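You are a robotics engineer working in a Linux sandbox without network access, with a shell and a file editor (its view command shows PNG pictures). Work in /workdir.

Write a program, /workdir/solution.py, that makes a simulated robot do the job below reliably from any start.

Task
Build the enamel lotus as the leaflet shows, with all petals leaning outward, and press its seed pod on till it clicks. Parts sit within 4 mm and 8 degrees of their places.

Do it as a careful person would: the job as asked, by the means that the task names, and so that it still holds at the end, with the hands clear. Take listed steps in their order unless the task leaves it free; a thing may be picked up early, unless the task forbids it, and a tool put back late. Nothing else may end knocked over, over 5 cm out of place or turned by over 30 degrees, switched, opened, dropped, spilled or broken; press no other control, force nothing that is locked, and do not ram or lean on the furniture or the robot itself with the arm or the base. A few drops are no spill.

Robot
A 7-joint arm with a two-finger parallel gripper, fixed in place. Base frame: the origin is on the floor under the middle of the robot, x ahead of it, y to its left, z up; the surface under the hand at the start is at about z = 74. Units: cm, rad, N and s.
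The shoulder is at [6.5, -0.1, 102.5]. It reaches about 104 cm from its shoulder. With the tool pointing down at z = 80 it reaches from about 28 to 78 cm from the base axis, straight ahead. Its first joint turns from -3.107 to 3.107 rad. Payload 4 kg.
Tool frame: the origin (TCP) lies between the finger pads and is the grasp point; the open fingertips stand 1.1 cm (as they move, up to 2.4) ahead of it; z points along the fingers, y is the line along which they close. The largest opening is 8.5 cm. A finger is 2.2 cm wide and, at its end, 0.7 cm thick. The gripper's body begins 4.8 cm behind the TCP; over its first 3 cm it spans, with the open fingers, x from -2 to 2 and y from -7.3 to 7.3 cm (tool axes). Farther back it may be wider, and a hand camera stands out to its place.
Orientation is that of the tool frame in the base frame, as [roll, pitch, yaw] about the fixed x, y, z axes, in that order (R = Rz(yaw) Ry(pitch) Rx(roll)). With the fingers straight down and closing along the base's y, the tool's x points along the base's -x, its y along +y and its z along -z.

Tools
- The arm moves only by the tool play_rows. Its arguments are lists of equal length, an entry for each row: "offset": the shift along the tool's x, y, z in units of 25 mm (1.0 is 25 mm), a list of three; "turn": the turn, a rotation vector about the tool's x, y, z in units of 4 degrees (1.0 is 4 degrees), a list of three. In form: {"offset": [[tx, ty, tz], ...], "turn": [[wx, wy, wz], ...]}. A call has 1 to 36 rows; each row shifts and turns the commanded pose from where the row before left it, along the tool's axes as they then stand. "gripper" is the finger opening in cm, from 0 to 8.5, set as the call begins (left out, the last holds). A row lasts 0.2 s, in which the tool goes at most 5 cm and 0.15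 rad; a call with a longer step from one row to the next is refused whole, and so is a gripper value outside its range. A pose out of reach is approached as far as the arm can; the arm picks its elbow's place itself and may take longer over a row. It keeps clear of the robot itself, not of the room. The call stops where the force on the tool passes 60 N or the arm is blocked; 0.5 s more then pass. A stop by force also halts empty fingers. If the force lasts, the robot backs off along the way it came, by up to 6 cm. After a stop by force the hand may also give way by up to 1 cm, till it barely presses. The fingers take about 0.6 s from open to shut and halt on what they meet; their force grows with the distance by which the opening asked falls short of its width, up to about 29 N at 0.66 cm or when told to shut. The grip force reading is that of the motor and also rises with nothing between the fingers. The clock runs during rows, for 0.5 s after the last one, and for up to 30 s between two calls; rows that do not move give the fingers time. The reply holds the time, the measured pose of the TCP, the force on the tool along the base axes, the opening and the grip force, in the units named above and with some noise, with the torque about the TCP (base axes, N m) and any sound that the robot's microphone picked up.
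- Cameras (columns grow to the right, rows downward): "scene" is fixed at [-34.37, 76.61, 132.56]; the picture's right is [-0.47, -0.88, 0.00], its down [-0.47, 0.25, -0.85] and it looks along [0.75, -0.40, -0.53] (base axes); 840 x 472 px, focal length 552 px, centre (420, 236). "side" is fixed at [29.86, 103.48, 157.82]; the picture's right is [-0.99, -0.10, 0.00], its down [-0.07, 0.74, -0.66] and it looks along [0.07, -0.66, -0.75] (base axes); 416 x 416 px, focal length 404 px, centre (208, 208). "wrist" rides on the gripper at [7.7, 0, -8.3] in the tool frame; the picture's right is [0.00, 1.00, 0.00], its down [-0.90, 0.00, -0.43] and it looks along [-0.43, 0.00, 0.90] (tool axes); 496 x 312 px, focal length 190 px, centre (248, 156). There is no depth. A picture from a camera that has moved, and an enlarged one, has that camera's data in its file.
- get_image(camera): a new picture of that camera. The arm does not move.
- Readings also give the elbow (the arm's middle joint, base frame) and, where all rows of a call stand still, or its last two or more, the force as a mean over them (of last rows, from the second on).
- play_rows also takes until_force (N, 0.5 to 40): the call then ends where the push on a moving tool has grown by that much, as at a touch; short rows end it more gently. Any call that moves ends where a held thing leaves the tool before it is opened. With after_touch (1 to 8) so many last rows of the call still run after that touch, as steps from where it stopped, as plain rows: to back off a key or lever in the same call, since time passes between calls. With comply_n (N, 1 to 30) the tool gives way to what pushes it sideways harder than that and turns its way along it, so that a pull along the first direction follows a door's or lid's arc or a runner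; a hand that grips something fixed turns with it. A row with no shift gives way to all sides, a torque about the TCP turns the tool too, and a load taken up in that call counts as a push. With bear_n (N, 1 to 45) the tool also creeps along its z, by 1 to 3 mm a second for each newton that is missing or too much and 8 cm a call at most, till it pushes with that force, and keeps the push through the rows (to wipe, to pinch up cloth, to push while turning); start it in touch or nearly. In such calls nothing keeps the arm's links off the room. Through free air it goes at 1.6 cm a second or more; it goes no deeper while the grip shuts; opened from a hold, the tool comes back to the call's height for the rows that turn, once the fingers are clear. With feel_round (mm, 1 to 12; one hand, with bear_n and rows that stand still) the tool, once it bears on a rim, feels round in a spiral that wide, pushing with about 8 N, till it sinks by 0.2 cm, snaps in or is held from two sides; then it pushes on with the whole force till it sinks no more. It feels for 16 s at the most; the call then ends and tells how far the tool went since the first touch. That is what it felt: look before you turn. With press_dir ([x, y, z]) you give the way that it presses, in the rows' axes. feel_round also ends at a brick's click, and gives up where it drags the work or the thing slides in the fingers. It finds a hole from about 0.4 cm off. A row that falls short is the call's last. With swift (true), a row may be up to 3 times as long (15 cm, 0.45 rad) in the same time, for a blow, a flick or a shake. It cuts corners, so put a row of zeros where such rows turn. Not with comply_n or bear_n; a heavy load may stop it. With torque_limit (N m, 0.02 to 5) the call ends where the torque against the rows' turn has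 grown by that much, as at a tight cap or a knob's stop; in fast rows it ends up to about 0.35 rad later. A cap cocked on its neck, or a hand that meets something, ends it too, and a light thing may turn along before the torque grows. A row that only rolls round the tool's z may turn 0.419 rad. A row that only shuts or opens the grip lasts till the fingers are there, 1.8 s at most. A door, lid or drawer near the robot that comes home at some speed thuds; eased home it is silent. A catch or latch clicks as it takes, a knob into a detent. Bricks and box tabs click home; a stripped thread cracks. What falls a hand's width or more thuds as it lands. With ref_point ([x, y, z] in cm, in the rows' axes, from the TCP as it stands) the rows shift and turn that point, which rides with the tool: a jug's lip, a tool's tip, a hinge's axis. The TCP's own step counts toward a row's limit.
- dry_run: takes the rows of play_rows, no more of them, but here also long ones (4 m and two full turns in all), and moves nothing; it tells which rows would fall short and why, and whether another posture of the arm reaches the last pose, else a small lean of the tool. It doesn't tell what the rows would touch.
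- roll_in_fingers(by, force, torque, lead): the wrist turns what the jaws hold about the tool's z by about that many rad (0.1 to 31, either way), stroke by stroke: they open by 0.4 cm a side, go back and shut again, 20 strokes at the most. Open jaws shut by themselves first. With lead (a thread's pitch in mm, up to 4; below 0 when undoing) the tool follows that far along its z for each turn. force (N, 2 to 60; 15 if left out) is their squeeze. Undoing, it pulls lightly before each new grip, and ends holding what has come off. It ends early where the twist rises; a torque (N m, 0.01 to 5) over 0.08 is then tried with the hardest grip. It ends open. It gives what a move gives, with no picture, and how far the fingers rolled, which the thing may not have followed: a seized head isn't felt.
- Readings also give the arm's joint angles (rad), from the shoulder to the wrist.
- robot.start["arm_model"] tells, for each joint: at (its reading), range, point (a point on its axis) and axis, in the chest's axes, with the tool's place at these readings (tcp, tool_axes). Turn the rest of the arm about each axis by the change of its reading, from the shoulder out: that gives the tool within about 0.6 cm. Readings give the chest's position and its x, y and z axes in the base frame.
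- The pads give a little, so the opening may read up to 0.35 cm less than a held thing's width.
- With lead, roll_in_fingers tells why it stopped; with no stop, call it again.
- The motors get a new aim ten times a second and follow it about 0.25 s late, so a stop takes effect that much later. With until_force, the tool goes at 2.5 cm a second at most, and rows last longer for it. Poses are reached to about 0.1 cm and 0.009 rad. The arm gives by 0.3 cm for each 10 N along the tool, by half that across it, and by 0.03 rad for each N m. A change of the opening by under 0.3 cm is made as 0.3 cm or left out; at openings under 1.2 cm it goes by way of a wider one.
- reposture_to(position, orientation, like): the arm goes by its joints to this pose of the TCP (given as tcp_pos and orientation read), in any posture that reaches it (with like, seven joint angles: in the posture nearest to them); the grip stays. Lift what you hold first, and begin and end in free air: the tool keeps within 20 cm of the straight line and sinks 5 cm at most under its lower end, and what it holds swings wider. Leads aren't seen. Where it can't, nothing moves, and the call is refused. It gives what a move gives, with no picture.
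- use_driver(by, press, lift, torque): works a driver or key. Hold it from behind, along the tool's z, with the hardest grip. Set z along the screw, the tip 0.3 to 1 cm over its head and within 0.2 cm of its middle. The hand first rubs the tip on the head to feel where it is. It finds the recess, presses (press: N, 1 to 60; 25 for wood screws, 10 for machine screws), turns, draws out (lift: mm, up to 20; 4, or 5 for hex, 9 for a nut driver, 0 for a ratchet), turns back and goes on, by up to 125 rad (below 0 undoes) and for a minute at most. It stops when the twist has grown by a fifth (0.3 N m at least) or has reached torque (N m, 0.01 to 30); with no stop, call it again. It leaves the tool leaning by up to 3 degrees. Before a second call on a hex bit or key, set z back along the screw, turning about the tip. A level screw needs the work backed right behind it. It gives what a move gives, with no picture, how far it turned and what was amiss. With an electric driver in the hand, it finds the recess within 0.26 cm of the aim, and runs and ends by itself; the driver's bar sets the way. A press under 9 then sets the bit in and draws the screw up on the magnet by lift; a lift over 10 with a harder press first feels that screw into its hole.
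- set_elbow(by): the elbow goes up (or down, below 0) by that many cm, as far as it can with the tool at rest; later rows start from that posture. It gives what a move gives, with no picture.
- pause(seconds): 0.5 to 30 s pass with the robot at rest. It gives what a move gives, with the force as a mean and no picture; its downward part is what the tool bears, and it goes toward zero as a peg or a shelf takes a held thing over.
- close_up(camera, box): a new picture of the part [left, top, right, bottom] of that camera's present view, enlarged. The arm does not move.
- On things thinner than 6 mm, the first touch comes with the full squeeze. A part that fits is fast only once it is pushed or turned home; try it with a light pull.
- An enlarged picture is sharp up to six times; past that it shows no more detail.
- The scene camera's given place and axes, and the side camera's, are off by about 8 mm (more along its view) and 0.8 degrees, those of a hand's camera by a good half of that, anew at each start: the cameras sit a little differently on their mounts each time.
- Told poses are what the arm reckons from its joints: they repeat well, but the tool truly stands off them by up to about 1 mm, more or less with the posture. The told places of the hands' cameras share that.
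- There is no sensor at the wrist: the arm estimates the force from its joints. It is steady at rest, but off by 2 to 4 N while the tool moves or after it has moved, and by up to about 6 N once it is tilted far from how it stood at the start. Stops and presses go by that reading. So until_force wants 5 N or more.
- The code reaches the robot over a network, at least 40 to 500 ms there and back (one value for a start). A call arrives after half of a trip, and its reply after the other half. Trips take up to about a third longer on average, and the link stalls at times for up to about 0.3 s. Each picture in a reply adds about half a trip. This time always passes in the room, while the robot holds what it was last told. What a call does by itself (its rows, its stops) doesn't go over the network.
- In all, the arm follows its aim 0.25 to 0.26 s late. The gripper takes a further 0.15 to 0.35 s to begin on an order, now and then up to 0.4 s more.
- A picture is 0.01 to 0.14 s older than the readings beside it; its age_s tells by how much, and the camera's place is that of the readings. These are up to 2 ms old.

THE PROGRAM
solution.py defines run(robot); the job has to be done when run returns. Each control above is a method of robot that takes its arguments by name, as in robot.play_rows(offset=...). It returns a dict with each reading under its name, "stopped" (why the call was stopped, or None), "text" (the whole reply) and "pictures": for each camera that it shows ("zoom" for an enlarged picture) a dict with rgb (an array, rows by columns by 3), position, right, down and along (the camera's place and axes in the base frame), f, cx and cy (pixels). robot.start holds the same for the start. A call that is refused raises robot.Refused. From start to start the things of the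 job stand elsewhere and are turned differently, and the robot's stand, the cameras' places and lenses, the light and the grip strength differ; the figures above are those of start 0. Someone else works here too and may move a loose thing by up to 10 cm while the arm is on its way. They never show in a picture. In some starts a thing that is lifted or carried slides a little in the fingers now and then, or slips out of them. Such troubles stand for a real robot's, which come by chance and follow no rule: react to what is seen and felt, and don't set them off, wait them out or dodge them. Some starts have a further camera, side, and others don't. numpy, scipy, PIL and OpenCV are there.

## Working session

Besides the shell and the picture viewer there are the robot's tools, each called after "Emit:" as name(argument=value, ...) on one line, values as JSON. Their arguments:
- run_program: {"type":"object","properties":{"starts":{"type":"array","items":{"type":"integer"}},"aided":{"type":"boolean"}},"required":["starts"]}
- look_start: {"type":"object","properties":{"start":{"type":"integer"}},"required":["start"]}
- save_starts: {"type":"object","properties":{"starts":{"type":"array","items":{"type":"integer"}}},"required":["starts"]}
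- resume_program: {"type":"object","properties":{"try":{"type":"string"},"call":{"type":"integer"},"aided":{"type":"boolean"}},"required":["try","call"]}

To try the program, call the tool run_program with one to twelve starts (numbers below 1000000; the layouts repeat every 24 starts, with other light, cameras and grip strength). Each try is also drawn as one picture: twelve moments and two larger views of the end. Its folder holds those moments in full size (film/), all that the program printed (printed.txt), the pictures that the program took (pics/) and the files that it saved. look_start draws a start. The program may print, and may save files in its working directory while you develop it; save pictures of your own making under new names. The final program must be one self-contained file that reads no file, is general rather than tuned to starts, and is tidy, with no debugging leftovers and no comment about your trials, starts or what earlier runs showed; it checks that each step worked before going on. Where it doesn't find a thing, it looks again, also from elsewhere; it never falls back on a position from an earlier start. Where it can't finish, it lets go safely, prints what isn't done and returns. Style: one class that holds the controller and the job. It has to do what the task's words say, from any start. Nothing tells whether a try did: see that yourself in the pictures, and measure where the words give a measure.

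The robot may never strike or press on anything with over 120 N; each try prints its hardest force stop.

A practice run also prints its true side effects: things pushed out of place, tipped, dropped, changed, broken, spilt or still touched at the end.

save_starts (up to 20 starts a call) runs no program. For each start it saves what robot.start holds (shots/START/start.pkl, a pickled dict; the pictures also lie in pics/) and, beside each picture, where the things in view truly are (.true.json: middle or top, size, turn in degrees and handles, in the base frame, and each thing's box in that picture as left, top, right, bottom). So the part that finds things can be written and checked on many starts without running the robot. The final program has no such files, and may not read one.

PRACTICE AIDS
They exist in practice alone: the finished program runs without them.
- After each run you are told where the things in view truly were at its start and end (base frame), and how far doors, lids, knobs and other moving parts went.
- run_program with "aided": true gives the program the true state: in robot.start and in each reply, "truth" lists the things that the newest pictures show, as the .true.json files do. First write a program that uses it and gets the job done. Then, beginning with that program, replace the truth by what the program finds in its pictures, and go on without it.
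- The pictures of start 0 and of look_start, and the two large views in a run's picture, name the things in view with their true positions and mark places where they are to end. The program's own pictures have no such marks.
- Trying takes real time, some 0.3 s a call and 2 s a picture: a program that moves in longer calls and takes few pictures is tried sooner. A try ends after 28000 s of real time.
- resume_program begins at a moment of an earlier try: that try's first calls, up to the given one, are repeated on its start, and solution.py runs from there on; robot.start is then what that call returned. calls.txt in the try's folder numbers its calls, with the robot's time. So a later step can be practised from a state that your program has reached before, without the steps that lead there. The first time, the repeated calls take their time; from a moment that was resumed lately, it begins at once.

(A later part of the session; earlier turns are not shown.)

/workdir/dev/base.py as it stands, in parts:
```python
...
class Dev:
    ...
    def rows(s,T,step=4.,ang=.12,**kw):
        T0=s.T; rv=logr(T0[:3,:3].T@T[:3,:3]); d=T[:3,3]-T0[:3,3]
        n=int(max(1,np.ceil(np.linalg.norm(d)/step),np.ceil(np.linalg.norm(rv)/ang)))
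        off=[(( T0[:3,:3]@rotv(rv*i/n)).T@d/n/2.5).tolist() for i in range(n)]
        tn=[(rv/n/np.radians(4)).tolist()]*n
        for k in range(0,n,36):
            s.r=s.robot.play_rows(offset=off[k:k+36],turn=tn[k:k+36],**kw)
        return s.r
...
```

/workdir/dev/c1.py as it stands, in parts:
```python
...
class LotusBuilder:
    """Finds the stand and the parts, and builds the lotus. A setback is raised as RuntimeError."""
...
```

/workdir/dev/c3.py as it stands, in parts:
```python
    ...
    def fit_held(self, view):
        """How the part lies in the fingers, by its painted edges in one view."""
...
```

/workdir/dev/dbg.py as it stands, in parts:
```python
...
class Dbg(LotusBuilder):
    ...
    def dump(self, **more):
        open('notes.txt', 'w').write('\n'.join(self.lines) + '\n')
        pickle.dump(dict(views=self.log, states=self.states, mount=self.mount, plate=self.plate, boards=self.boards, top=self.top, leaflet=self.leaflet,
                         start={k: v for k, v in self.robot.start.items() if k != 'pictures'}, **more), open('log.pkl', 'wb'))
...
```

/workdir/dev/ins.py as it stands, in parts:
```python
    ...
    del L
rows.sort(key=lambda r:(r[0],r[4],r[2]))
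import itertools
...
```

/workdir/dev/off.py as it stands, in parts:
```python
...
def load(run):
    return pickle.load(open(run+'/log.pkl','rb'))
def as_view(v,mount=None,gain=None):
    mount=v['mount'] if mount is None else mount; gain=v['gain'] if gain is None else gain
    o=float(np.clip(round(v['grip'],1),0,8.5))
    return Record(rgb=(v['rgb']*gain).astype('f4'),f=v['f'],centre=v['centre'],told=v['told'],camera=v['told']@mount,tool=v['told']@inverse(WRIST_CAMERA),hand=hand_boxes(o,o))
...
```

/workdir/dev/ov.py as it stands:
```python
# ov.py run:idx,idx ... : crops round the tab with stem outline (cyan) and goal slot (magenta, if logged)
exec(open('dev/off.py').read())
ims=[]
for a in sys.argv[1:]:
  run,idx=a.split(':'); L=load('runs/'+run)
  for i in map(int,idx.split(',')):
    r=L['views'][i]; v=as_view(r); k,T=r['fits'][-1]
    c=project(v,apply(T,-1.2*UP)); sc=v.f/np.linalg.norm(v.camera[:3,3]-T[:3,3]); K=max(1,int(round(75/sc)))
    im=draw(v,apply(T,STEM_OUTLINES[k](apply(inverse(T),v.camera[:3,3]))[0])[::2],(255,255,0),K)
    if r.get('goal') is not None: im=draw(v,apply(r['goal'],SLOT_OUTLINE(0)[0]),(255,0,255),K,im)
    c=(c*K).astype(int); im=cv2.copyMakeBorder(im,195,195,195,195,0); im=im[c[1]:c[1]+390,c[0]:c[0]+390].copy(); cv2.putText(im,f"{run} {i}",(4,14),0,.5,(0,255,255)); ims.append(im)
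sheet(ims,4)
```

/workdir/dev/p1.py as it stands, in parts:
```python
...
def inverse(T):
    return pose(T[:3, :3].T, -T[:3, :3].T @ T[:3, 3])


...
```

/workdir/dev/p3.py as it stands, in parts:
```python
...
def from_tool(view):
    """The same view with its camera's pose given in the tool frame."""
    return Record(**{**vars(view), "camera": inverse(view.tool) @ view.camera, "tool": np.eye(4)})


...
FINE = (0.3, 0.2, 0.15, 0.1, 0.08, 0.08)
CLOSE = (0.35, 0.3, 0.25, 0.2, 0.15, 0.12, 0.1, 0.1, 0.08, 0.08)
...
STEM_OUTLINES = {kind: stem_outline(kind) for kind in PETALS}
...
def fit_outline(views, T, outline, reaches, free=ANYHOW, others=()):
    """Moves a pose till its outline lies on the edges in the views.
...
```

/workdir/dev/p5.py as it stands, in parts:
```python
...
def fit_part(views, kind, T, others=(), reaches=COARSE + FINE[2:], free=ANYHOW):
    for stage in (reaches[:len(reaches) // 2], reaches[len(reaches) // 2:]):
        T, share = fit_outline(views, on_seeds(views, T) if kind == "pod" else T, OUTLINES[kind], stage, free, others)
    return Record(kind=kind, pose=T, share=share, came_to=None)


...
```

Emit:
run_program(starts=[1,2,3,4,5,6,9,10,11,12,13,14], aided=true)

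```text
start 1: the program ran to its end; ended at 1457 s after 881 calls; force stops 0; side effects: none; picture: runs/022_start1/film.png
truly, at the start (base frame, cm): lotus stand middle [50.4, 27.8, 78.5], turned 94.0 degrees; large petal middle [12.7, 57.5, 74.3], turned -148.0 degrees; large petal middle [25.7, 48.9, 76.1], turned 108.0 degrees; large petal middle [42.3, 60.0, 74.8], turned 101.0 degrees; large petal middle [20.9, 67.2, 74.7], turned 106.0 degrees; large petal middle [35.2, 48.5, 75.0], turned 144.0 degrees; small petal middle [57.0, 14.4, 75.3], turned -85.0 degrees; small petal middle [70.7, 27.6, 75.3], turned 123.0 degrees; small petal middle [64.4, 4.8, 75.8], turned 74.0 degrees; small petal middle [73.7, 9.7, 76.0], turned -72.0 degrees; small petal middle [79.0, 19.1, 75.3], turned -138.0 degrees; seed pod middle [84.3, 11.3, 76.4], turned -60.0 degrees
truly, at the end (base frame, cm): lotus stand middle [50.4, 27.8, 78.5], turned 94.0 degrees; large petal middle [44.9, 23.3, 83.7], turned -140.0 degrees; large petal middle [53.0, 21.2, 83.7], turned -68.0 degrees; large petal middle [44.4, 31.7, 83.7], turned 148.0 degrees; large petal middle [57.5, 28.3, 83.7], turned 4.0 degrees; large petal middle [52.2, 34.8, 83.7], turned 76.0 degrees; small petal middle [53.7, 25.8, 84.4], turned -32.0 degrees; small petal middle [49.0, 31.5, 84.4], turned 112.0 degrees; small petal middle [46.5, 27.6, 84.4], turned -176.0 degrees; small petal middle [49.5, 24.0, 84.4], turned -104.0 degrees; small petal middle [53.4, 30.4, 84.4], turned 40.0 degrees; seed pod middle [50.4, 27.8, 84.1], turned 4.0 degrees; small petal board middle [71.6, 13.9, 75.2], turned -52.0 degrees
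Setback: the arm was stopped on its way.
Setback: the hand did not get where it was sent.
Setback: the fingers did not close on the small petal.
The lotus is built and its pod has clicked.
e e lS lS lS ! e lSxxx lTc e lS i sS sR sS sR sS sR sS 0 DRAG ! 0 DRAG e e ! sR sS i pE pS i flower 11 real 1556

start 2: the program ran to its end; ended at 1871 s after 958 calls; force stops 0; side effects: none; picture: runs/022_start2/film.png
truly, at the start (base frame, cm): lotus stand middle [35.3, 37.4, 78.5], turned 26.0 degrees; large petal middle [7.7, 61.5, 75.0], turned -117.0 degrees; large petal middle [19.5, 45.2, 74.6], turned 139.0 degrees; large petal middle [27.0, 62.2, 76.4], turned -150.0 degrees; large petal middle [20.5, 72.9, 75.0], turned 7.0 degrees; large petal middle [32.1, 56.1, 75.2], turned 72.0 degrees; small petal middle [57.9, 12.5, 76.4], turned 87.0 degrees; small petal middle [59.2, 4.2, 74.5], turned -54.0 degrees; small petal middle [70.8, 5.7, 76.1], turned 21.0 degrees; small petal middle [71.0, 28.0, 75.4], turned 8.0 degrees; small petal middle [74.9, 20.6, 75.4], turned 108.0 degrees; seed pod middle [85.9, 17.4, 75.8], turned 116.0 degrees
truly, at the end (base frame, cm): lotus stand middle [35.3, 37.4, 78.5], turned 27.0 degrees; large petal middle [38.6, 31.1, 83.7], turned -63.0 degrees; large petal middle [30.3, 32.4, 83.7], turned -135.0 degrees; large petal middle [42.4, 38.6, 83.7], turned 9.0 degrees; large petal middle [29.0, 40.7, 83.7], turned 153.0 degrees; large petal middle [36.5, 44.5, 83.7], turned 81.0 degrees; small petal middle [34.7, 33.6, 84.4], turned -99.0 degrees; small petal middle [31.4, 36.9, 84.4], turned -171.0 degrees; small petal middle [33.6, 41.0, 84.4], turned 117.0 degrees; small petal middle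 [38.1, 40.2, 84.4], turned 45.0 degrees; small petal middle [38.8, 35.7, 84.4], turned -27.0 degrees; seed pod middle [35.3, 37.4, 84.1], turned -157.0 degrees; small petal board middle [70.2, 14.5, 75.2], turned -46.0 degrees
The lotus is built and its pod has clicked.
e e lS lS lS lSxx lTc e lS i sT e sS sT e sS sR sS sT e sR sS sTc e sR sSx i pT e pE pS i flower 11 real 1813

start 3: the program ran to its end; ended at 2185 s after 1156 calls; force stops 0; side effects: none; picture: runs/022_start3/film.png
truly, at the start (base frame, cm): lotus stand middle [42.1, 26.5, 78.5], turned 57.0 degrees; large petal middle [34.5, 54.8, 75.0], turned -122.0 degrees; large petal middle [21.8, 65.5, 75.2], turned -30.0 degrees; large petal middle [24.9, 43.5, 75.2], turned -165.0 degrees; large petal middle [8.3, 54.9, 75.2], turned -55.0 degrees; large petal middle [29.5, 60.5, 74.7], turned 54.0 degrees; small petal middle [64.6, 28.7, 75.2], turned -34.0 degrees; small petal middle [62.4, 22.0, 76.2], turned 164.0 degrees; small petal middle [49.2, 10.0, 74.6], turned -28.0 degrees; small petal middle [77.9, 16.5, 74.5], turned -37.0 degrees; small petal middle [66.4, 17.7, 76.1], turned 27.0 degrees; seed pod middle [68.7, 3.6, 76.4], turned -18.0 degrees; small petal board middle [63.8, 12.9, 75.2], turned -57.0 degrees
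truly, at the end (base frame, cm): lotus stand middle [42.1, 26.5, 78.5], turned 57.0 degrees; large petal middle [35.0, 26.1, 83.7], turned -177.0 degrees; large petal middle [48.1, 22.7, 83.7], turned -33.0 degrees; large petal middle [47.6, 31.0, 83.7], turned 39.0 degrees; large petal middle [40.3, 19.6, 83.7], turned -105.0 degrees; large petal middle [39.5, 33.2, 83.7], turned 111.0 degrees; small petal middle [38.8, 28.7, 84.4], turned 147.0 degrees; small petal middle [43.5, 22.9, 84.4], turned -69.0 degrees; small petal middle [43.1, 30.3, 84.4], turned 75.0 degrees; small petal middle [46.0, 26.7, 84.4], turned 3.0 degrees; small petal middle [39.1, 24.0, 84.4], turned -141.0 degrees; seed pod middle [42.1, 26.5, 84.1], turned -21.0 degrees; small petal board middle [63.8, 12.9, 75.2], turned -57.0 degrees
Setback: the arm was stopped on its way.
The lotus is built and its pod has clicked.
e e lS lS lS lR lS lTc e ! e lTc e lS i sS sT e sTc e sS sTc e sR sSx sT e sT e sR sS 0 DRAG e sT e sT e sRx sS i pE pS i flower 11 real 2118

start 4: the program ran to its end; ended at 2084 s after 1039 calls; force stops 0; side effects: none; picture: runs/022_start4/film.png
truly, at the start (base frame, cm): lotus stand middle [52.9, 6.4, 78.5], turned 67.0 degrees; large petal middle [44.3, 50.2, 74.7], turned 62.0 degrees; large petal middle [58.7, 28.0, 75.2], turned 4.0 degrees; large petal middle [63.7, 45.5, 75.0], turned -164.0 degrees; large petal middle [66.1, 27.7, 74.7], turned 19.0 degrees; large petal middle [63.9, 35.9, 75.2], turned -61.0 degrees; small petal middle [63.1, -23.0, 75.4], turned 7.0 degrees; small petal middle [61.9, -37.8, 75.3], turned 118.0 degrees; small petal middle [50.4, -39.1, 75.3], turned -54.0 degrees; small petal middle [67.5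, -29.7, 74.9], turned -87.0 degrees; small petal middle [43.0, -17.1, 75.3], turned -110.0 degrees; seed pod middle [63.9, -6.8, 75.5], turned -98.0 degrees; small petal board middle [54.5, -27.0, 75.2], turned -90.0 degrees
truly, at the end (base frame, cm): lotus stand middle [52.9, 6.4, 78.5], turned 67.0 degrees; large petal middle [59.5, 3.6, 83.7], turned -23.0 degrees; large petal middle [45.9, 4.8, 83.7], turned -167.0 degrees; large petal middle [49.2, 12.5, 83.7], turned 121.0 degrees; large petal middle [52.3, -0.7, 83.7], turned -95.0 degrees; large petal middle [57.6, 11.7, 83.7], turned 49.0 degrees; small petal middle [56.7, 7.3, 84.4], turned 13.0 degrees; small petal middle [53.2, 10.3, 84.4], turned 85.0 degrees; small petal middle [50.3, 3.4, 84.4], turned -131.0 degrees; small petal middle [54.9, 3.0, 84.4], turned -59.0 degrees; small petal middle [49.3, 7.9, 84.4], turned 157.0 degrees; seed pod middle [52.9, 6.4, 84.1], turned -131.0 degrees; small petal board middle [54.5, -27.0, 75.2], turned -90.0 degrees; lotus leaflet middle [87.5, -0.3, 87.3], turned -104.0 degrees
The lotus is built and its pod has clicked.
e e lS lS lS lS lRxxx lS i sR sS sT e sR sS sT e sRxxx sS sTc e sR sS sTc e sR sS i pE pS i flower 11 real 2012

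start 5: the program ran to its end; ended at 1875 s after 997 calls; force stops 0; side effects: none; picture: runs/022_start5/film.png
truly, at the start (base frame, cm): lotus stand middle [34.0, 25.0, 78.5], turned -1.0 degrees; large petal middle [6.3, 52.1, 74.4], turned -70.0 degrees; large petal middle [31.2, 48.6, 75.0], turned 140.0 degrees; large petal middle [19.1, 42.8, 75.6], turned -90.0 degrees; large petal middle [21.1, 67.4, 75.2], turned -133.0 degrees; large petal middle [32.9, 63.3, 74.7], turned -2.0 degrees; small petal middle [63.4, 23.4, 75.3], turned -144.0 degrees; small petal middle [52.1, 6.9, 76.0], turned 94.0 degrees; small petal middle [71.0, -7.0, 74.5], turned 60.0 degrees; small petal middle [75.5, 13.5, 75.3], turned -105.0 degrees; small petal middle [54.8, 2.0, 75.0], turned -10.0 degrees; seed pod middle [73.1, 2.6, 76.4], turned 95.0 degrees; lotus leaflet middle [66.3, 48.1, 87.3], turned -37.0 degrees; small petal board middle [66.1, 9.1, 75.2], turned -42.0 degrees
truly, at the end (base frame, cm): lotus stand middle [34.0, 25.0, 78.5], turned -1.0 degrees; large petal middle [38.4, 30.6, 83.7], turned 53.0 degrees; large petal middle [27.2, 22.9, 83.7], turned -163.0 degrees; large petal middle [40.8, 22.6, 83.7], turned -19.0 degrees; large petal middle [30.0, 30.8, 83.7], turned 125.0 degrees; large petal middle [33.8, 17.8, 83.7], turned -91.0 degrees; small petal middle [36.2, 21.7, 84.4], turned -55.0 degrees; small petal middle [34.1, 28.9, 84.4], turned 89.0 degrees; small petal middle [31.6, 21.9, 84.4], turned -127.0 degrees; small petal middle [37.8, 26.1, 84.4], turned 17.0 degrees; small petal middle [30.3, 26.3, 84.4], turned 161.0 degrees; seed pod middle [34.0, 25.0, 84.1], turned 113.0 degrees; small petal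 board middle [66.1, 9.1, 75.2], turned -42.0 degrees
Setback: the fingers did not close on the large petal.
Setback: the fingers did not close on the large petal.
Setback: the hand did not get where it was sent.
Setback: the fingers did not close on the small petal.
Setback: the hand did not get where it was sent.
The lotus is built and its pod has clicked.
e e lS lS lS e ! lS e ! lR lSx i sS sR sS sTc e sR sS ! e e ! sTc e sR sS 0 DRAG e sR sS i ! e pE pS i flower 11 real 1840

start 6: the program ran to its end; ended at 1858 s after 1011 calls; force stops 0; side effects: none; picture: runs/022_start6/film.png
truly, at the start (base frame, cm): lotus stand middle [29.0, 44.4, 78.5], turned 4.0 degrees; large petal middle [3.1, 60.6, 76.0], turned 82.0 degrees; large petal middle [6.3, 81.1, 74.7], turned 29.0 degrees; large petal middle [10.9, 69.0, 75.3], turned 162.0 degrees; large petal middle [23.8, 69.3, 74.7], turned 12.0 degrees; large petal middle [14.1, 75.1, 75.0], turned -178.0 degrees; small petal middle [55.8, 23.5, 75.4], turned -120.0 degrees; small petal middle [47.2, 11.5, 74.6], turned -7.0 degrees; small petal middle [58.5, 32.2, 75.4], turned 32.0 degrees; small petal middle [66.8, 25.6, 74.6], turned -163.0 degrees; small petal middle [51.4, 40.2, 75.4], turned 163.0 degrees; seed pod middle [52.9, 33.9, 76.4], turned -80.0 degrees; small petal board middle [50.1, 26.7, 75.2], turned -40.0 degrees; lotus leaflet middle [51.2, 65.6, 87.3], turned -44.0 degrees
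truly, at the end (base frame, cm): lotus stand middle [28.9, 44.4, 78.5], turned 4.0 degrees; large petal middle [32.8, 50.5, 83.7], turned 58.0 degrees; large petal middle [22.3, 41.8, 83.7], turned -158.0 degrees; large petal middle [35.9, 42.6, 83.7], turned -14.0 degrees; large petal middle [24.4, 49.9, 83.7], turned 130.0 degrees; large petal middle [29.4, 37.3, 83.7], turned -86.0 degrees; small petal middle [31.4, 41.4, 84.4], turned -50.0 degrees; small petal middle [28.7, 48.4, 84.4], turned 94.0 degrees; small petal middle [25.2, 45.4, 84.4], turned 166.0 degrees; small petal middle [26.8, 41.1, 84.4], turned -122.0 degrees; small petal middle [32.6, 45.9, 84.4], turned 22.0 degrees; seed pod middle [28.9, 44.4, 84.1], turned -108.0 degrees; small petal board middle [50.1, 26.7, 75.2], turned -40.0 degrees; lotus leaflet middle [51.2, 65.6, 87.3], turned -44.0 degrees
The lotus is built and its pod has clicked.
e e lS lS lTc e lS lTc e lS 0 DRAG e 0 DRAG e lR lS i sS sR sS sR sS sTc e sR sS sTc e sR sS i ? e pE pS i flower 11 real 1789

start 9: the program ran to its end; ended at 1917 s after 1014 calls; force stops 0; side effects: none; picture: runs/022_start9/film.png
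truly, at the start (base frame, cm): lotus stand middle [49.2, 34.3, 78.5], turned -158.0 degrees; large petal middle [12.0, 55.9, 74.4], turned -49.0 degrees; large petal middle [21.3, 42.4, 74.4], turned -163.0 degrees; large petal middle [32.9, 71.9, 74.7], turned 35.0 degrees; large petal middle [14.6, 69.2, 74.9], turned 11.0 degrees; large petal middle [33.3, 61.4, 75.2], turned 19.0 degrees; small petal middle [70.4, 28.8, 75.4], turned -58.0 degrees; small petal middle [59.2, 8.7, 75.8], turned 59.0 degrees; small petal middle [63.1, 9.8, 77.1], turned 166.0 degrees; small petal middle [59.0, 25.3, 74.9], turned 75.0 degrees; small petal middle [53.3, 14.6, 75.8], turned 57.0 degrees; seed pod middle [81.9, 17.4, 76.4], turned -151.0 degrees; small petal board middle [68.2, 15.9, 75.2], turned -45.0 degrees
truly, at the end (base frame, cm): lotus stand middle [49.2, 34.3, 78.5], turned -158.0 degrees; large petal middle [47.5, 27.3, 83.7], turned -104.0 degrees; large petal middle [55.3, 30.5, 83.7], turned -32.0 degrees; large petal middle [42.1, 33.8, 83.7], turned -176.0 degrees; large petal middle [54.7, 38.9, 83.7], turned 40.0 degrees; large petal middle [46.5, 40.9, 83.7], turned 112.0 degrees; small petal middle [53.1, 34.6, 84.4], turned 4.0 degrees; small petal middle [46.2, 31.7, 84.4], turned -140.0 degrees; small petal middle [50.2, 38.1, 84.4], turned 76.0 degrees; small petal middle [45.9, 36.4, 84.4], turned 148.0 degrees; small petal middle [50.7, 30.6, 84.4], turned -68.0 degrees; seed pod middle [49.2, 34.3, 84.1], turned 101.0 degrees; small petal board middle [68.2, 15.9, 75.2], turned -45.0 degrees; lotus leaflet middle [72.1, 51.6, 87.3], turned -50.0 degrees
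Setback: the arm was stopped on its way.
The lotus is built and its pod has clicked.
e e lS lS lS lR lS lTc e lS i sSx sS sR sS sT e sR sS sTc e sR ! e i sT e sR sS i ? e pT e pE pS i flower 11 real 1932

start 10: the program ran to its end; ended at 2706 s after 1408 calls; force stops 0; side effects: none; picture: runs/022_start10/film.png
truly, at the start (base frame, cm): lotus stand middle [37.6, 41.4, 78.5], turned 156.0 degrees; large petal middle [0.7, 63.3, 75.5], turned -127.0 degrees; large petal middle [18.9, 80.4, 74.5], turned -62.0 degrees; large petal middle [30.7, 64.7, 74.7], turned -42.0 degrees; large petal middle [7.4, 57.8, 75.5], turned -125.0 degrees; large petal middle [22.8, 67.7, 75.2], turned -67.0 degrees; small petal middle [67.9, 35.4, 75.2], turned -116.0 degrees; small petal middle [44.5, 23.2, 75.4], turned -144.0 degrees; small petal middle [66.6, 14.9, 75.3], turned 72.0 degrees; small petal middle [57.0, 26.7, 76.1], turned 99.0 degrees; small petal middle [61.8, 39.4, 75.3], turned 72.0 degrees; seed pod middle [80.1, 10.0, 75.5], turned -64.0 degrees; small petal board middle [60.8, 25.1, 75.2], turned -40.0 degrees
truly, at the end (base frame, cm): lotus stand middle [37.6, 41.4, 78.5], turned 156.0 degrees; large petal middle [31.4, 37.8, 83.7], turned -150.0 degrees; large petal middle [39.1, 34.4, 83.7], turned -78.0 degrees; large petal middle [40.5, 47.9, 83.7], turned 66.0 degrees; large petal middle [44.7, 40.7, 83.7], turned -6.0 degrees; large petal middle [32.2, 46.1, 83.7], turned 138.0 degrees; small petal middle [33.7, 41.8, 84.4], turned 174.0 degrees; small petal middle [36.0, 37.8, 84.4], turned -114.0 degrees; small petal middle [40.5, 38.8, 84.4], turned -42.0 degrees; small petal middle [41.0, 43.3, 84.4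], turned 30.0 degrees; small petal middle [36.8, 45.2, 84.4], turned 102.0 degrees; seed pod middle [37.6, 41.4, 84.1], turned -84.0 degrees; small petal board middle [60.8, 25.1, 75.2], turned -40.0 degrees
Setback: the arm was stopped on its way.
Setback: the arm was stopped on its way.
Setback: the hand did not get where it was sent.
Setback: the hand did not get where it was sent.
Setback: the arm was stopped on its way.
The lotus is built and its pod has clicked.
e e lS lS ! e i lS lR lS lTc e lS i sSxx sSx ! e sR sS ! e ! e i 0 DRAG e sTc e sT e sT e sR sS 0 DRAG e sTc e ! e i sTc e sTc e sTc e sT e sRxxx sS i pT e pT e pE pS i flower 11 real 2633

start 11: the program ran to its end; ended at 2038 s after 1160 calls; force stops 0; side effects: none; picture: runs/022_start11/film.png
truly, at the start (base frame, cm): lotus stand middle [41.9, 43.5, 78.5], turned -104.0 degrees; large petal middle [8.4, 68.0, 75.2], turned -58.0 degrees; large petal middle [20.7, 74.9, 75.2], turned -47.0 degrees; large petal middle [21.0, 44.2, 74.3], turned -138.0 degrees; large petal middle [24.6, 59.6, 75.2], turned -123.0 degrees; large petal middle [32.1, 67.5, 75.0], turned -108.0 degrees; small petal middle [63.1, 34.0, 75.3], turned -77.0 degrees; small petal middle [57.8, 6.7, 74.5], turned 145.0 degrees; small petal middle [67.8, 14.1, 75.4], turned 146.0 degrees; small petal middle [73.3, 8.7, 74.7], turned 180.0 degrees; small petal middle [69.0, 29.7, 75.4], turned 179.0 degrees; seed pod middle [73.7, 24.2, 76.4], turned 166.0 degrees
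truly, at the end (base frame, cm): lotus stand middle [41.9, 43.5, 78.5], turned -104.0 degrees; large petal middle [38.1, 37.5, 83.7], turned -122.0 degrees; large petal middle [46.5, 38.1, 83.7], turned -50.0 degrees; large petal middle [48.5, 46.2, 83.7], turned 22.0 degrees; large petal middle [35.0, 45.3, 83.7], turned 166.0 degrees; large petal middle [41.5, 50.7, 83.7], turned 94.0 degrees; small petal middle [38.3, 42.1, 84.4], turned -158.0 degrees; small petal middle [42.2, 39.6, 84.4], turned -86.0 degrees; small petal middle [44.0, 46.9, 84.4], turned 58.0 degrees; small petal middle [39.4, 46.6, 84.4], turned 130.0 degrees; small petal middle [45.7, 42.6, 84.4], turned -14.0 degrees; seed pod middle [41.9, 43.5, 84.1], turned 156.0 degrees; lotus leaflet middle [63.4, 58.4, 87.3], turned -49.0 degrees; small petal board middle [65.2, 19.6, 75.2], turned -45.0 degrees
Setback: the arm was stopped on its way.
Setback: the hand did not get where it was sent.
Setback: the hand did not get where it was sent.
Setback: the arm was stopped on its way.
Setback: the hand did not get where it was sent.
The lotus is built and its pod has clicked.
e e lS lS lS lS lTc e lS i sS ! e sR ! e sTc ! e sR sSx sTc e sTc e sR sS 0 DRAG e ! e ! e sTc e sRxxxxxxx sS 0 DRAG e sR sS i pE pS i flower 11 real 2079

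start 12: the program ran to its end; ended at 2732 s after 1400 calls; force stops 0; side effects: none; picture: runs/022_start12/film.png
truly, at the start (base frame, cm): lotus stand middle [46.8, 32.4, 78.5], turned 21.0 degrees; large petal middle [16.3, 56.7, 75.5], turned 178.0 degrees; large petal middle [24.4, 70.6, 75.0], turned -142.0 degrees; large petal middle [34.4, 66.4, 74.9], turned 54.0 degrees; large petal middle [11.5, 68.7, 74.6], turned 25.0 degrees; large petal middle [30.3, 53.8, 75.2], turned -36.0 degrees; small petal middle [56.4, 16.7, 79.1], turned 43.0 degrees; small petal middle [70.1, 20.5, 75.4], turned -44.0 degrees; small petal middle [67.6, 13.0, 75.5], turned -7.0 degrees; small petal middle [64.6, 29.6, 75.2], turned -80.0 degrees; small petal middle [74.6, 23.9, 75.4], turned 4.0 degrees; seed pod middle [74.9, 10.1, 76.4], turned 120.0 degrees; small petal board middle [67.7, 15.4, 75.2], turned -47.0 degrees
truly, at the end (base frame, cm): lotus stand middle [46.7, 32.4, 78.5], turned 21.0 degrees; large petal middle [40.7, 36.2, 83.7], turned 147.0 degrees; large petal middle [41.2, 27.9, 83.7], turned -141.0 degrees; large petal middle [53.9, 32.8, 83.7], turned 3.0 degrees; large petal middle [49.4, 25.7, 83.7], turned -69.0 degrees; large petal middle [48.5, 39.3, 83.7], turned 75.0 degrees; small petal middle [49.8, 34.9, 84.4], turned 39.0 degrees; small petal middle [45.8, 28.6, 84.4], turned -105.0 degrees; small petal middle [45.3, 36.0, 84.4], turned 111.0 degrees; small petal middle [42.8, 32.2, 84.4], turned -177.0 degrees; small petal middle [50.1, 30.3, 84.4], turned -33.0 degrees; seed pod middle [46.7, 32.4, 84.1], turned 18.0 degrees; small petal board middle [67.6, 15.4, 75.2], turned -47.0 degrees
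Setback: the arm was stopped on its way.
Setback: the fingers did not close on the small petal.
Setback: the part has left the fingers.
Setback: the arm was stopped on its way.
Setback: the arm was stopped on its way.
Setback: the hand did not get where it was sent.
Setback: the arm was stopped on its way.
Setback: the hand did not get where it was sent.
Setback: the hand did not get where it was sent.
Setback: the hand did not get where it was sent.
The lotus is built and its pod has clicked.
e e lS lS ! e lTc e lS lTc e lS 0 DRAG e lS i sS sSx sT e e ! sR ! e sTc e sR ! e i ! e sR sS 0 ! e sT e sRxxxxx ! e ! e i ! e i sR sS sTc e sR sS i PUT_AWAY e pE ! pE pS i flower 11 real 2670

start 13: the program ran to its end; ended at 2380 s after 1381 calls; force stops 0; side effects: none; picture: runs/022_start13/film.png
truly, at the start (base frame, cm): lotus stand middle [39.6, 41.1, 78.5], turned -104.0 degrees; large petal middle [6.6, 61.3, 75.1], turned -46.0 degrees; large petal middle [24.2, 53.8, 75.2], turned -32.0 degrees; large petal middle [20.7, 70.7, 75.3], turned 165.0 degrees; large petal middle [33.4, 57.3, 75.1], turned -68.0 degrees; large petal middle [28.4, 75.4, 74.4], turned -85.0 degrees; small petal middle [65.5, 33.4, 75.3], turned -47.0 degrees; small petal middle [74.1, 23.6, 75.4], turned 2.0 degrees; small petal middle [65.4, 0.5, 74.5], turned -52.0 degrees; small petal middle [48.7, 20.3, 75.3], turned 94.0 degrees; small petal middle [78.5, 19.5, 75.3], turned -176.0 degrees; seed pod middle [68.7, 13.3, 76.4], turned 147.0 degrees; large petal board middle [21.1, 61.9, 75.2], turned -51.0 degrees
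truly, at the end (base frame, cm): lotus stand middle [39.5, 41.1, 78.5], turned -104.0 degrees; large petal middle [32.6, 42.8, 83.7], turned 166.0 degrees; large petal middle [46.2, 43.8, 83.7], turned 22.0 degrees; large petal middle [44.2, 35.7, 83.7], turned -50.0 degrees; large petal middle [39.0, 48.2, 83.7], turned 94.0 degrees; large petal middle [35.8, 35.1, 83.7], turned -122.0 degrees; small petal middle [41.6, 44.5, 84.4], turned 58.0 degrees; small petal middle [43.4, 40.2, 84.4], turned -14.0 degrees; small petal middle [35.9, 39.7, 84.4], turned -158.0 degrees; small petal middle [37.0, 44.1, 84.4], turned 130.0 degrees; small petal middle [39.8, 37.2, 84.4], turned -86.0 degrees; seed pod middle [39.5, 41.1, 84.1], turned 96.0 degrees; small petal board middle [64.6, 20.0, 75.2], turned -45.0 degrees; lotus leaflet middle [56.8, 66.8, 87.3], turned -39.0 degrees
Setback: the hand did not get where it was sent.
Setback: the hand did not get where it was sent.
Setback: the hand did not get where it was sent.
Setback: the hand did not get where it was sent.
Setback: the arm was stopped on its way.
The lotus is built and its pod has clicked.
e e lS lS lS ! e lTc e lS lTc e ! e i lT e lR lS i sRxxxxx sS sR sS sTc e sR sS ! e sTc e sT ! e sR sS ! e i sTc e sT e sR sS i pE pS i flower 11 real 2319

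start 14: the program ran to its end; ended at 2837 s after 1574 calls; force stops 0; side effects: none; picture: runs/022_start14/film.png
truly, at the start (base frame, cm): lotus stand middle [44.9, 25.5, 78.5], turned -45.0 degrees; large petal middle [40.0, 58.0, 75.0], turned -125.0 degrees; large petal middle [10.0, 60.0, 74.7], turned 177.0 degrees; large petal middle [26.4, 38.4, 74.4], turned -6.0 degrees; large petal middle [15.8, 47.2, 74.3], turned -39.0 degrees; large petal middle [24.2, 66.5, 75.2], turned -46.0 degrees; small petal middle [69.4, 27.8, 75.0], turned -84.0 degrees; small petal middle [69.7, -2.9, 75.2], turned 4.0 degrees; small petal middle [84.1, 13.7, 75.3], turned -163.0 degrees; small petal middle [75.8, 21.7, 75.4], turned -37.0 degrees; small petal middle [57.5, 6.5, 74.5], turned -61.0 degrees; seed pod middle [71.4, -10.9, 75.5], turned -133.0 degrees; large petal board middle [27.2, 56.9, 75.2], turned -45.0 degrees
truly, at the end (base frame, cm): lotus stand middle [44.9, 25.5, 78.5], turned -45.0 degrees; large petal middle [46.0, 32.5, 83.7], turned 81.0 degrees; large petal middle [51.9, 26.6, 83.7], turned 9.0 degrees; large petal middle [38.5, 28.7, 83.7], turned 153.0 degrees; large petal middle [48.1, 19.1, 83.7], turned -63.0 degrees; large petal middle [39.9, 20.4, 83.7], turned -135.0 degrees; small petal middle [44.3, 21.6, 84.4], turned -99.0 degrees; small petal middle [48.4, 23.7, 84.4], turned -27.0 degrees; small petal middle [41.0, 24.9, 84.4], turned -171.0 degrees; small petal middle [43.1, 29.0, 84.4], turned 117.0 degrees; small petal middle [47.7, 28.2, 84.4], turned 45.0 degrees; seed pod middle [44.9, 25.5, 84.1], turned -81.0 degrees; small petal board middle [71.6, 12.4, 75.2], turned -45.0 degrees
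Setback: the tab does not find its slot.
Setback: the tab does not find its slot.
The lotus is built and its pod has clicked.
e e lSx lS lS lTc e lSx lTc e lRxxxx lS i sT e sTc e sS sT e sSxxxxxxxx ! sR sS ? e sTc e sT e sRxxx sS sTc e sT e sT e sRxxx sS 0 DRAG e sRxxx sSxxxxxxxx ! sS i pE pS i flower 11 real 2780
```

```bash
cd /workdir; export OMP_NUM_THREADS=1; python - <<'E'
import sys
sys.argv=['x','022']
s=open('dev/ins.py').read()
s=s[:s.index('rows.sort')]
exec(s)
print(len(rows), 'first try', sum(r[6]==1 for r in rows))
for r in sorted([r for r in rows if r[6]>1],key=lambda r:r[7]): print(*r)
import collections
for k in 'ls':
  for on in 'sr':
    for lo,hi in((25,40),(40,55),(55,75),(75,91)):
        g=[r for r in rows if r[0]==k and r[1]==on and lo<=r[3]<hi]
        if g: print(k,on,lo,hi,len(g),sum(r[6]>1 for r in g))
E
for f in runs/022_*/notes.txt; do grep -B2 SETBACK $f | grep -e "stop: stopped" -e reposture -e "OFF False" | sed "s|^|${f:14:2} |" | cut -c1-170; done | grep -v "held thing left"
```

```text
179 first try 153
s s 0.67 81 in 51 2 022_start10:108
s r 0.87 68 in 70 4 022_start10:226
s s 0.94 58 in 12 3 022_start10:93
s s 0.87 68 in 0 2 022_start11:111
s r 0.89 66 in 69 8 022_start11:164
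s r 0.84 71 in 68 6 022_start12:182
s s 0.99 51 in 21 2 022_start12:99
s r 0.8 74 in 68 6 022_start13:104
s s 0.63 83 in 51 8 022_start14:134
s r 0.84 70 in 71 4 022_start14:193
s r 0.84 71 in 70 4 022_start14:237
l s 0.84 88 in 50 2 022_start14:25
s r 0.79 73 in 69 4 022_start14:267
s s 0.85 69 in 2 8 022_start14:284
l s 0.85 38 in 39 2 022_start14:59
l r 0.97 76 in 67 5 022_start14:75
l s 0.76 83 out 39 4 022_start1:57
s s 0.85 70 in 1 2 022_start2:168
l s 0.88 84 in 59 3 022_start2:52
s s 0.86 69 in 0 2 022_start3:135
s r 0.9 70 in 69 2 022_start3:196
s r 0.86 68 in 69 4 022_start4:140
l r 0.88 87 in 49 4 022_start4:65
l s 1.0 71 in 0 2 022_start5:77
s s 0.56 87 in 50 2 022_start9:85
l s 25 40 1 1
l s 40 55 1 0
l s 55 75 13 1
l s 75 91 45 3
l r 55 75 1 0
l r 75 91 7 2
s s 40 55 1 1
s s 55 75 49 5
s s 75 91 12 3
s r 55 75 45 9
s r 75 91 4 0
1/ 1068 v146   play {'until_force': 8} stop: stopped in row 2: the force on the tool changed by as much as was asked; th F [-0.4, -0.4, -0.6] w 0.0 z 80.35
12 2582 v268   OFF False [-0.75 -0.33  1.15] 0.790 [ 1.34  1.56 -0.    0.18 -2.37 -2.04  0.97] ['out of reach, approached as far as the arm can: row 4 (row 4: joint 6 at 
14 1331 v155   play {'until_force': 6} stop: stopped in row 8: the force on the tool changed by as much as was asked; th F [-0.8, 2.4, -0.5] w 4.12 z 87.5
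14 2593 v305   play {'until_force': 6} stop: stopped in row 8: the force on the tool changed by as much as was asked; th F [0.2, 1.2, -0.7] w 4.08 z 88.0
```

```bash
cd /workdir; export OMP_NUM_THREADS=1; show(){ awk -v s="$2" -v e="$3" '{v=substr($2,2)+0; if(v>=s&&v<=e)print}' runs/022_start$1/notes.txt | grep -v -e "until_force" -e route | cut -c1-150; }; show 14 281 297; echo; show 11 161 177; python dev/ov.py 022_start14:284,285,287,288,134,135 022_start11:164,165,167,168 022_start13:104,105
```

```text
2480 v281   held n2 0.92 tab moved [ 0.    0.   -0.02] turn [-0.1 -0.  -0.1] vs rough [-0.04 -0.02 -0.  ] err [0. 0. 0.]
2480 v282   goal [ 0.01 -0.  ] 0.0
2482 v282 insert small stand ('small', 0) [46.79 27.36 81.81] [ 0.   0.  44.9] tilt 2
2487 v283   held n3 0.92 tab moved [0.   0.   0.01] turn [0.  0.  0.2] vs rough [-0.01 -0.01 -0.01] err [0. 0. 0.]
2490 v284   held n3 0.93 tab moved [-0.   -0.   -0.01] turn [ 0.  -0.1  0.1] vs rough [-0.03 -0.01 -0.01] err [0. 0. 0.]
2490 v284   slot [ 0.04 -0.02]
2496 v285   push 0.8 res [ 0.08 -0.05] reached 0.09
2500 v286   held n1 0.92 tab moved [ 0.32 -0.01  0.  ] turn [-0.1  5.  -0.5] vs rough [ 0.14 -0.02  0.03] err [0. 0. 0.]
2504 v287   held n2 0.93 tab moved [-0.01  0.    0.01] turn [ 0.1 -0.3  0.1] vs rough [ 0.11 -0.02  0.03] err [0. 0. 0.]
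2504 v287   slot [0. 0.]
2510 v288   push 0.8 res [0.01 0.05] reached 0.35
2515 v289   held n1 0.93 tab moved [-0.04  0.02 -0.07] turn [-0.2 -1.6  0.2] vs rough [-0.09 -0.    0.18] err [-0.08  0.    0.19]
2518 v290   held n2 0.94 tab moved [ 0. -0.  0.] turn [0.1 0.1 0.2] vs rough [-0.1  -0.    0.18] err [-0.08  0.    0.19]
2518 v290   slot [ 0.   -0.02]
2524 v291   push 0.8 res [0.01 0.02] reached 0.26
2528 v292   held n1 0.93 tab moved [ 0.47  0.   -0.07] turn [-0.2  7.9 -0.8] vs rough [ 0.29 -0.01  0.1 ] err [-0.06  0.    0.15]
2531 v293   held n2 0.94 tab moved [-0.   -0.01  0.  ] turn [ 0.4 -0.5  0.9] vs rough [ 0.26 -0.01  0.1 ] err [-0.06  0.    0.15]
2531 v293   slot [0. 0.]
2538 v294   push 0.8 res [-0.06 -0.02] reached 0.31
2542 v295   held n1 0.94 tab moved [-0.34  0.01  0.03] turn [-0.2 -6.  -0. ] vs rough [-0.12 -0.    0.19] err [-0.08  0.    0.2 ]
2546 v296   held n2 0.93 tab moved [0. 0. 0.] turn [0.  0.  0.1] vs rough [-0.1  -0.    0.19] err [-0.08  0.    0.2 ]
2546 v296   slot [-0.03 -0.  ]
2552 v297   push 0.8 res [-0.01  0.05] reached 0.25

1501 v161   held n2 0.78 tab moved [-0.03 -0.01  0.03] turn [-0.1 -0.1  0.2] vs rough [ 0.   -0.04  0.17] err [0. 0. 0.]
1501 v162   goal [-0.16  0.01] 0.1
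1503 v162 insert small rack 0 [14.   57.89 76.54] [ 0.   0.  45.1] tilt 69
1507 v163   held n1 0.92 tab moved [-0.16 -0.01 -0.18] turn [ 0.  -4.6  0.2] vs rough [-0.06  0.01 -0.22] err [0. 0. 0.]
1510 v164   held n2 0.93 tab moved [0.01 0.   0.06] turn [ 0.5  0.9 -0. ] vs rough [-0.07  0.01 -0.15] err [0. 0. 0.]
1510 v164   slot [0. 0.]
1517 v165   push 0.8 res [-0.01 -0.02] reached 0.70
1519 v165   OFF True [0.04 0.03 0.36] 0.004 [ 1.83  1.12 -0.12  1.98 -1.13 -1.37  0.09] []
1520 v166   push 1.35 res None reached 0.96
1522 v166   OFF True [-0.02 -0.05 -0.23] 0.005 [ 1.83  1.09 -0.13  2.   -1.13 -1.36  0.11] []
1523 v166   OFF True [-0.02 -0.02 -0.21] 0.004 [ 1.83  1.04 -0.13  2.02 -1.14 -1.35  0.14] []
1524 v167   held n1 0.88 tab moved [ 0.2  -0.   -0.04] turn [-0.7  3.5  0.2] vs rough [0.16 0.01 0.2 ] err [0. 0. 0.]
1527 v168   held n1 0.76 tab moved [-0.16  0.   -0.23] turn [ 0.6 -5.4 -0.1] vs rough [-0.12 -0.05  0.19] err [0. 0. 0.]
1527 v168   slot [0. 0.]
1533 v169   push 0.8 res [-0.01  0.02] reached 0.29
1537 v170   held n1 0.76 tab moved [ 0.19  0.06 -0.23] turn [-3.5 -0.1 -0.8] vs rough [ 0.07 -0.02  0.06] err [0. 0. 0.]
1540 v171   held n2 0.85 tab moved [-0.16 -0.03  0.14] turn [ 3.6 -0.2  0.8] vs rough [0.   0.01 0.03] err [0. 0. 0.]
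1540 v171   slot [0. 0.]
1546 v172   push 0.8 res [-0.02  0.07] reached -0.12
1549 v173   held n1 0.74 tab moved [ 0.01  0.01 -0.21] turn [-0.1 -2.6 -0.1] vs rough [-0.01 -0.02  0.16] err [ 0.1   0.   -0.08]
1552 v174   held n2 0.73 tab moved [ 0.16  0.03 -0.05] turn [-3.9  1.8 -0.8] vs rough [ 0.11 -0.03 -0.04] err [ 0.1   0.   -0.08]
1552 v174   slot [0. 0.]
1558 v175   push 0.8 res [-0.06 -0.05] reached 0.16
1562 v176   held n1 0.73 tab moved [-0.03  0.02 -0.16] turn [ 0.4 -2.9 -0.1] vs rough [-0.04 -0.01  0.06] err [-0.05 -0.    0.04]
1564 v177   held n2 0.74 tab moved [ 0.02 -0.01  0.11] turn [-0.3  2.1  0.1] vs rough [-0.02 -0.03  0.13] err [-0.05 -0.    0.04]
1564 v177   slot [0. 0.]
```

View /workdir/v/a.png

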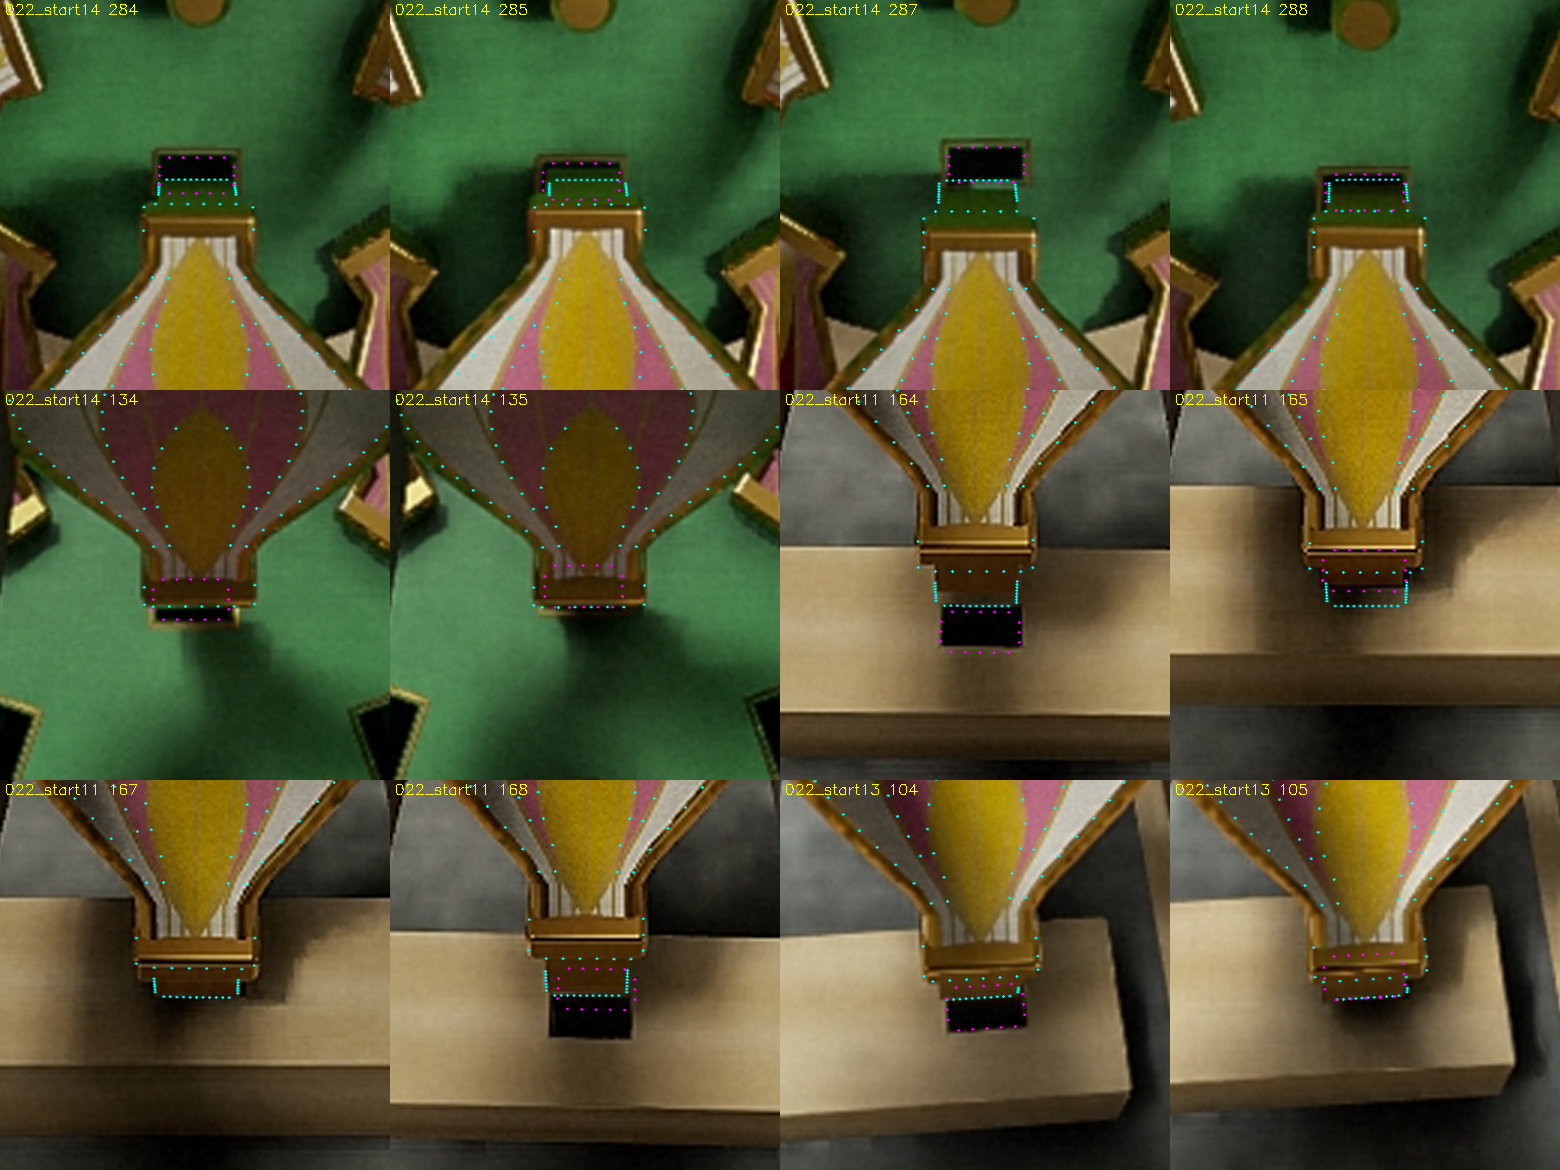

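```bash
cd /workdir; export OMP_NUM_THREADS=1; cat > dev/mkins.py <<'E'
# collects the in-hand view sequences of all insertions -> dev/ins_<run>.pkl
exec(open('dev/off.py').read())
out=[]
for run in sorted(glob.glob('runs/'+sys.argv[1]+'_start*')):
    L=load(run); N=open(run+'/notes.txt').read().split('\n')
    push={int(m[1]):(float(m[2]),float(m[3])) for l in N if (m:=re.match(r'\d+ v(\d+)   push ([\d.]+) .*reached ([-\d.]+)',l))}
    S=L['states']
    for k,s in enumerate(S):
        if s['name']!='deliver' or s['held'].kind=='pod' or S[k-1]['name']!='fetch': continue
        end=S[k+1]['v'] if k+1<len(S) else len(L['views'])
        idx=[i for i in range(s['v'],end) if L['views'][i]['fits']]
        done=[i for i in idx if i in push and push[i][0]>1 and push[i][1]>1]
        if not done: continue
        V=[dict(L['views'][i],i=i,push=push.get(i),truth=None) for i in idx if i<=done[0]]
        out.append(dict(run=run[5:],held=s['held'],views=V,on='stand' if V[-1]['goal'][2,3]>80 else 'rack'))
    del L
pickle.dump(out,open('dev/ins_%s.pkl'%sys.argv[1],'wb')); print(len(out))
E
python dev/mkins.py 022; cat > dev/t19.py <<'E'
exec(open('dev/off.py').read())
D=pickle.load(open('dev/ins_022.pkl','rb')); R=[]
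b=LotusBuilder.__new__(LotusBuilder)
for d in D:
    h=d['held']; k=h.kind; b.held=h; prior=h.grip; rows=[]
    for r in d['views']:
        v=as_view(r); g=inverse(v.tool)@r['fits'][-1][1]
        try: rough=b.fit_held(v)
        except RuntimeError: break
        h.grip=rough
        st,sh=fit_outline([from_tool(v)],rough,STEM_OUTLINES[k],CLOSE)
        rows.append(dict(i=r['i'],tool=v.tool,cam=v.camera,rough=rough,stem=st,used=g,push=r['push'],goal=r.get('goal'),share=fit_part([from_tool(v)],k,rough,(),FINE[-1:]).share))
    else: R.append(dict(run=d['run'],kind=k,on=d['on'],prior=prior,rows=rows,came=h.came_from))
pickle.dump(R,open('dev/ins_fits.pkl','wb')); print(len(R))
E
time python dev/t19.py
```

```text
174
174
real	1m6.768s
user	1m6.295s
sys	0m0.411s
```

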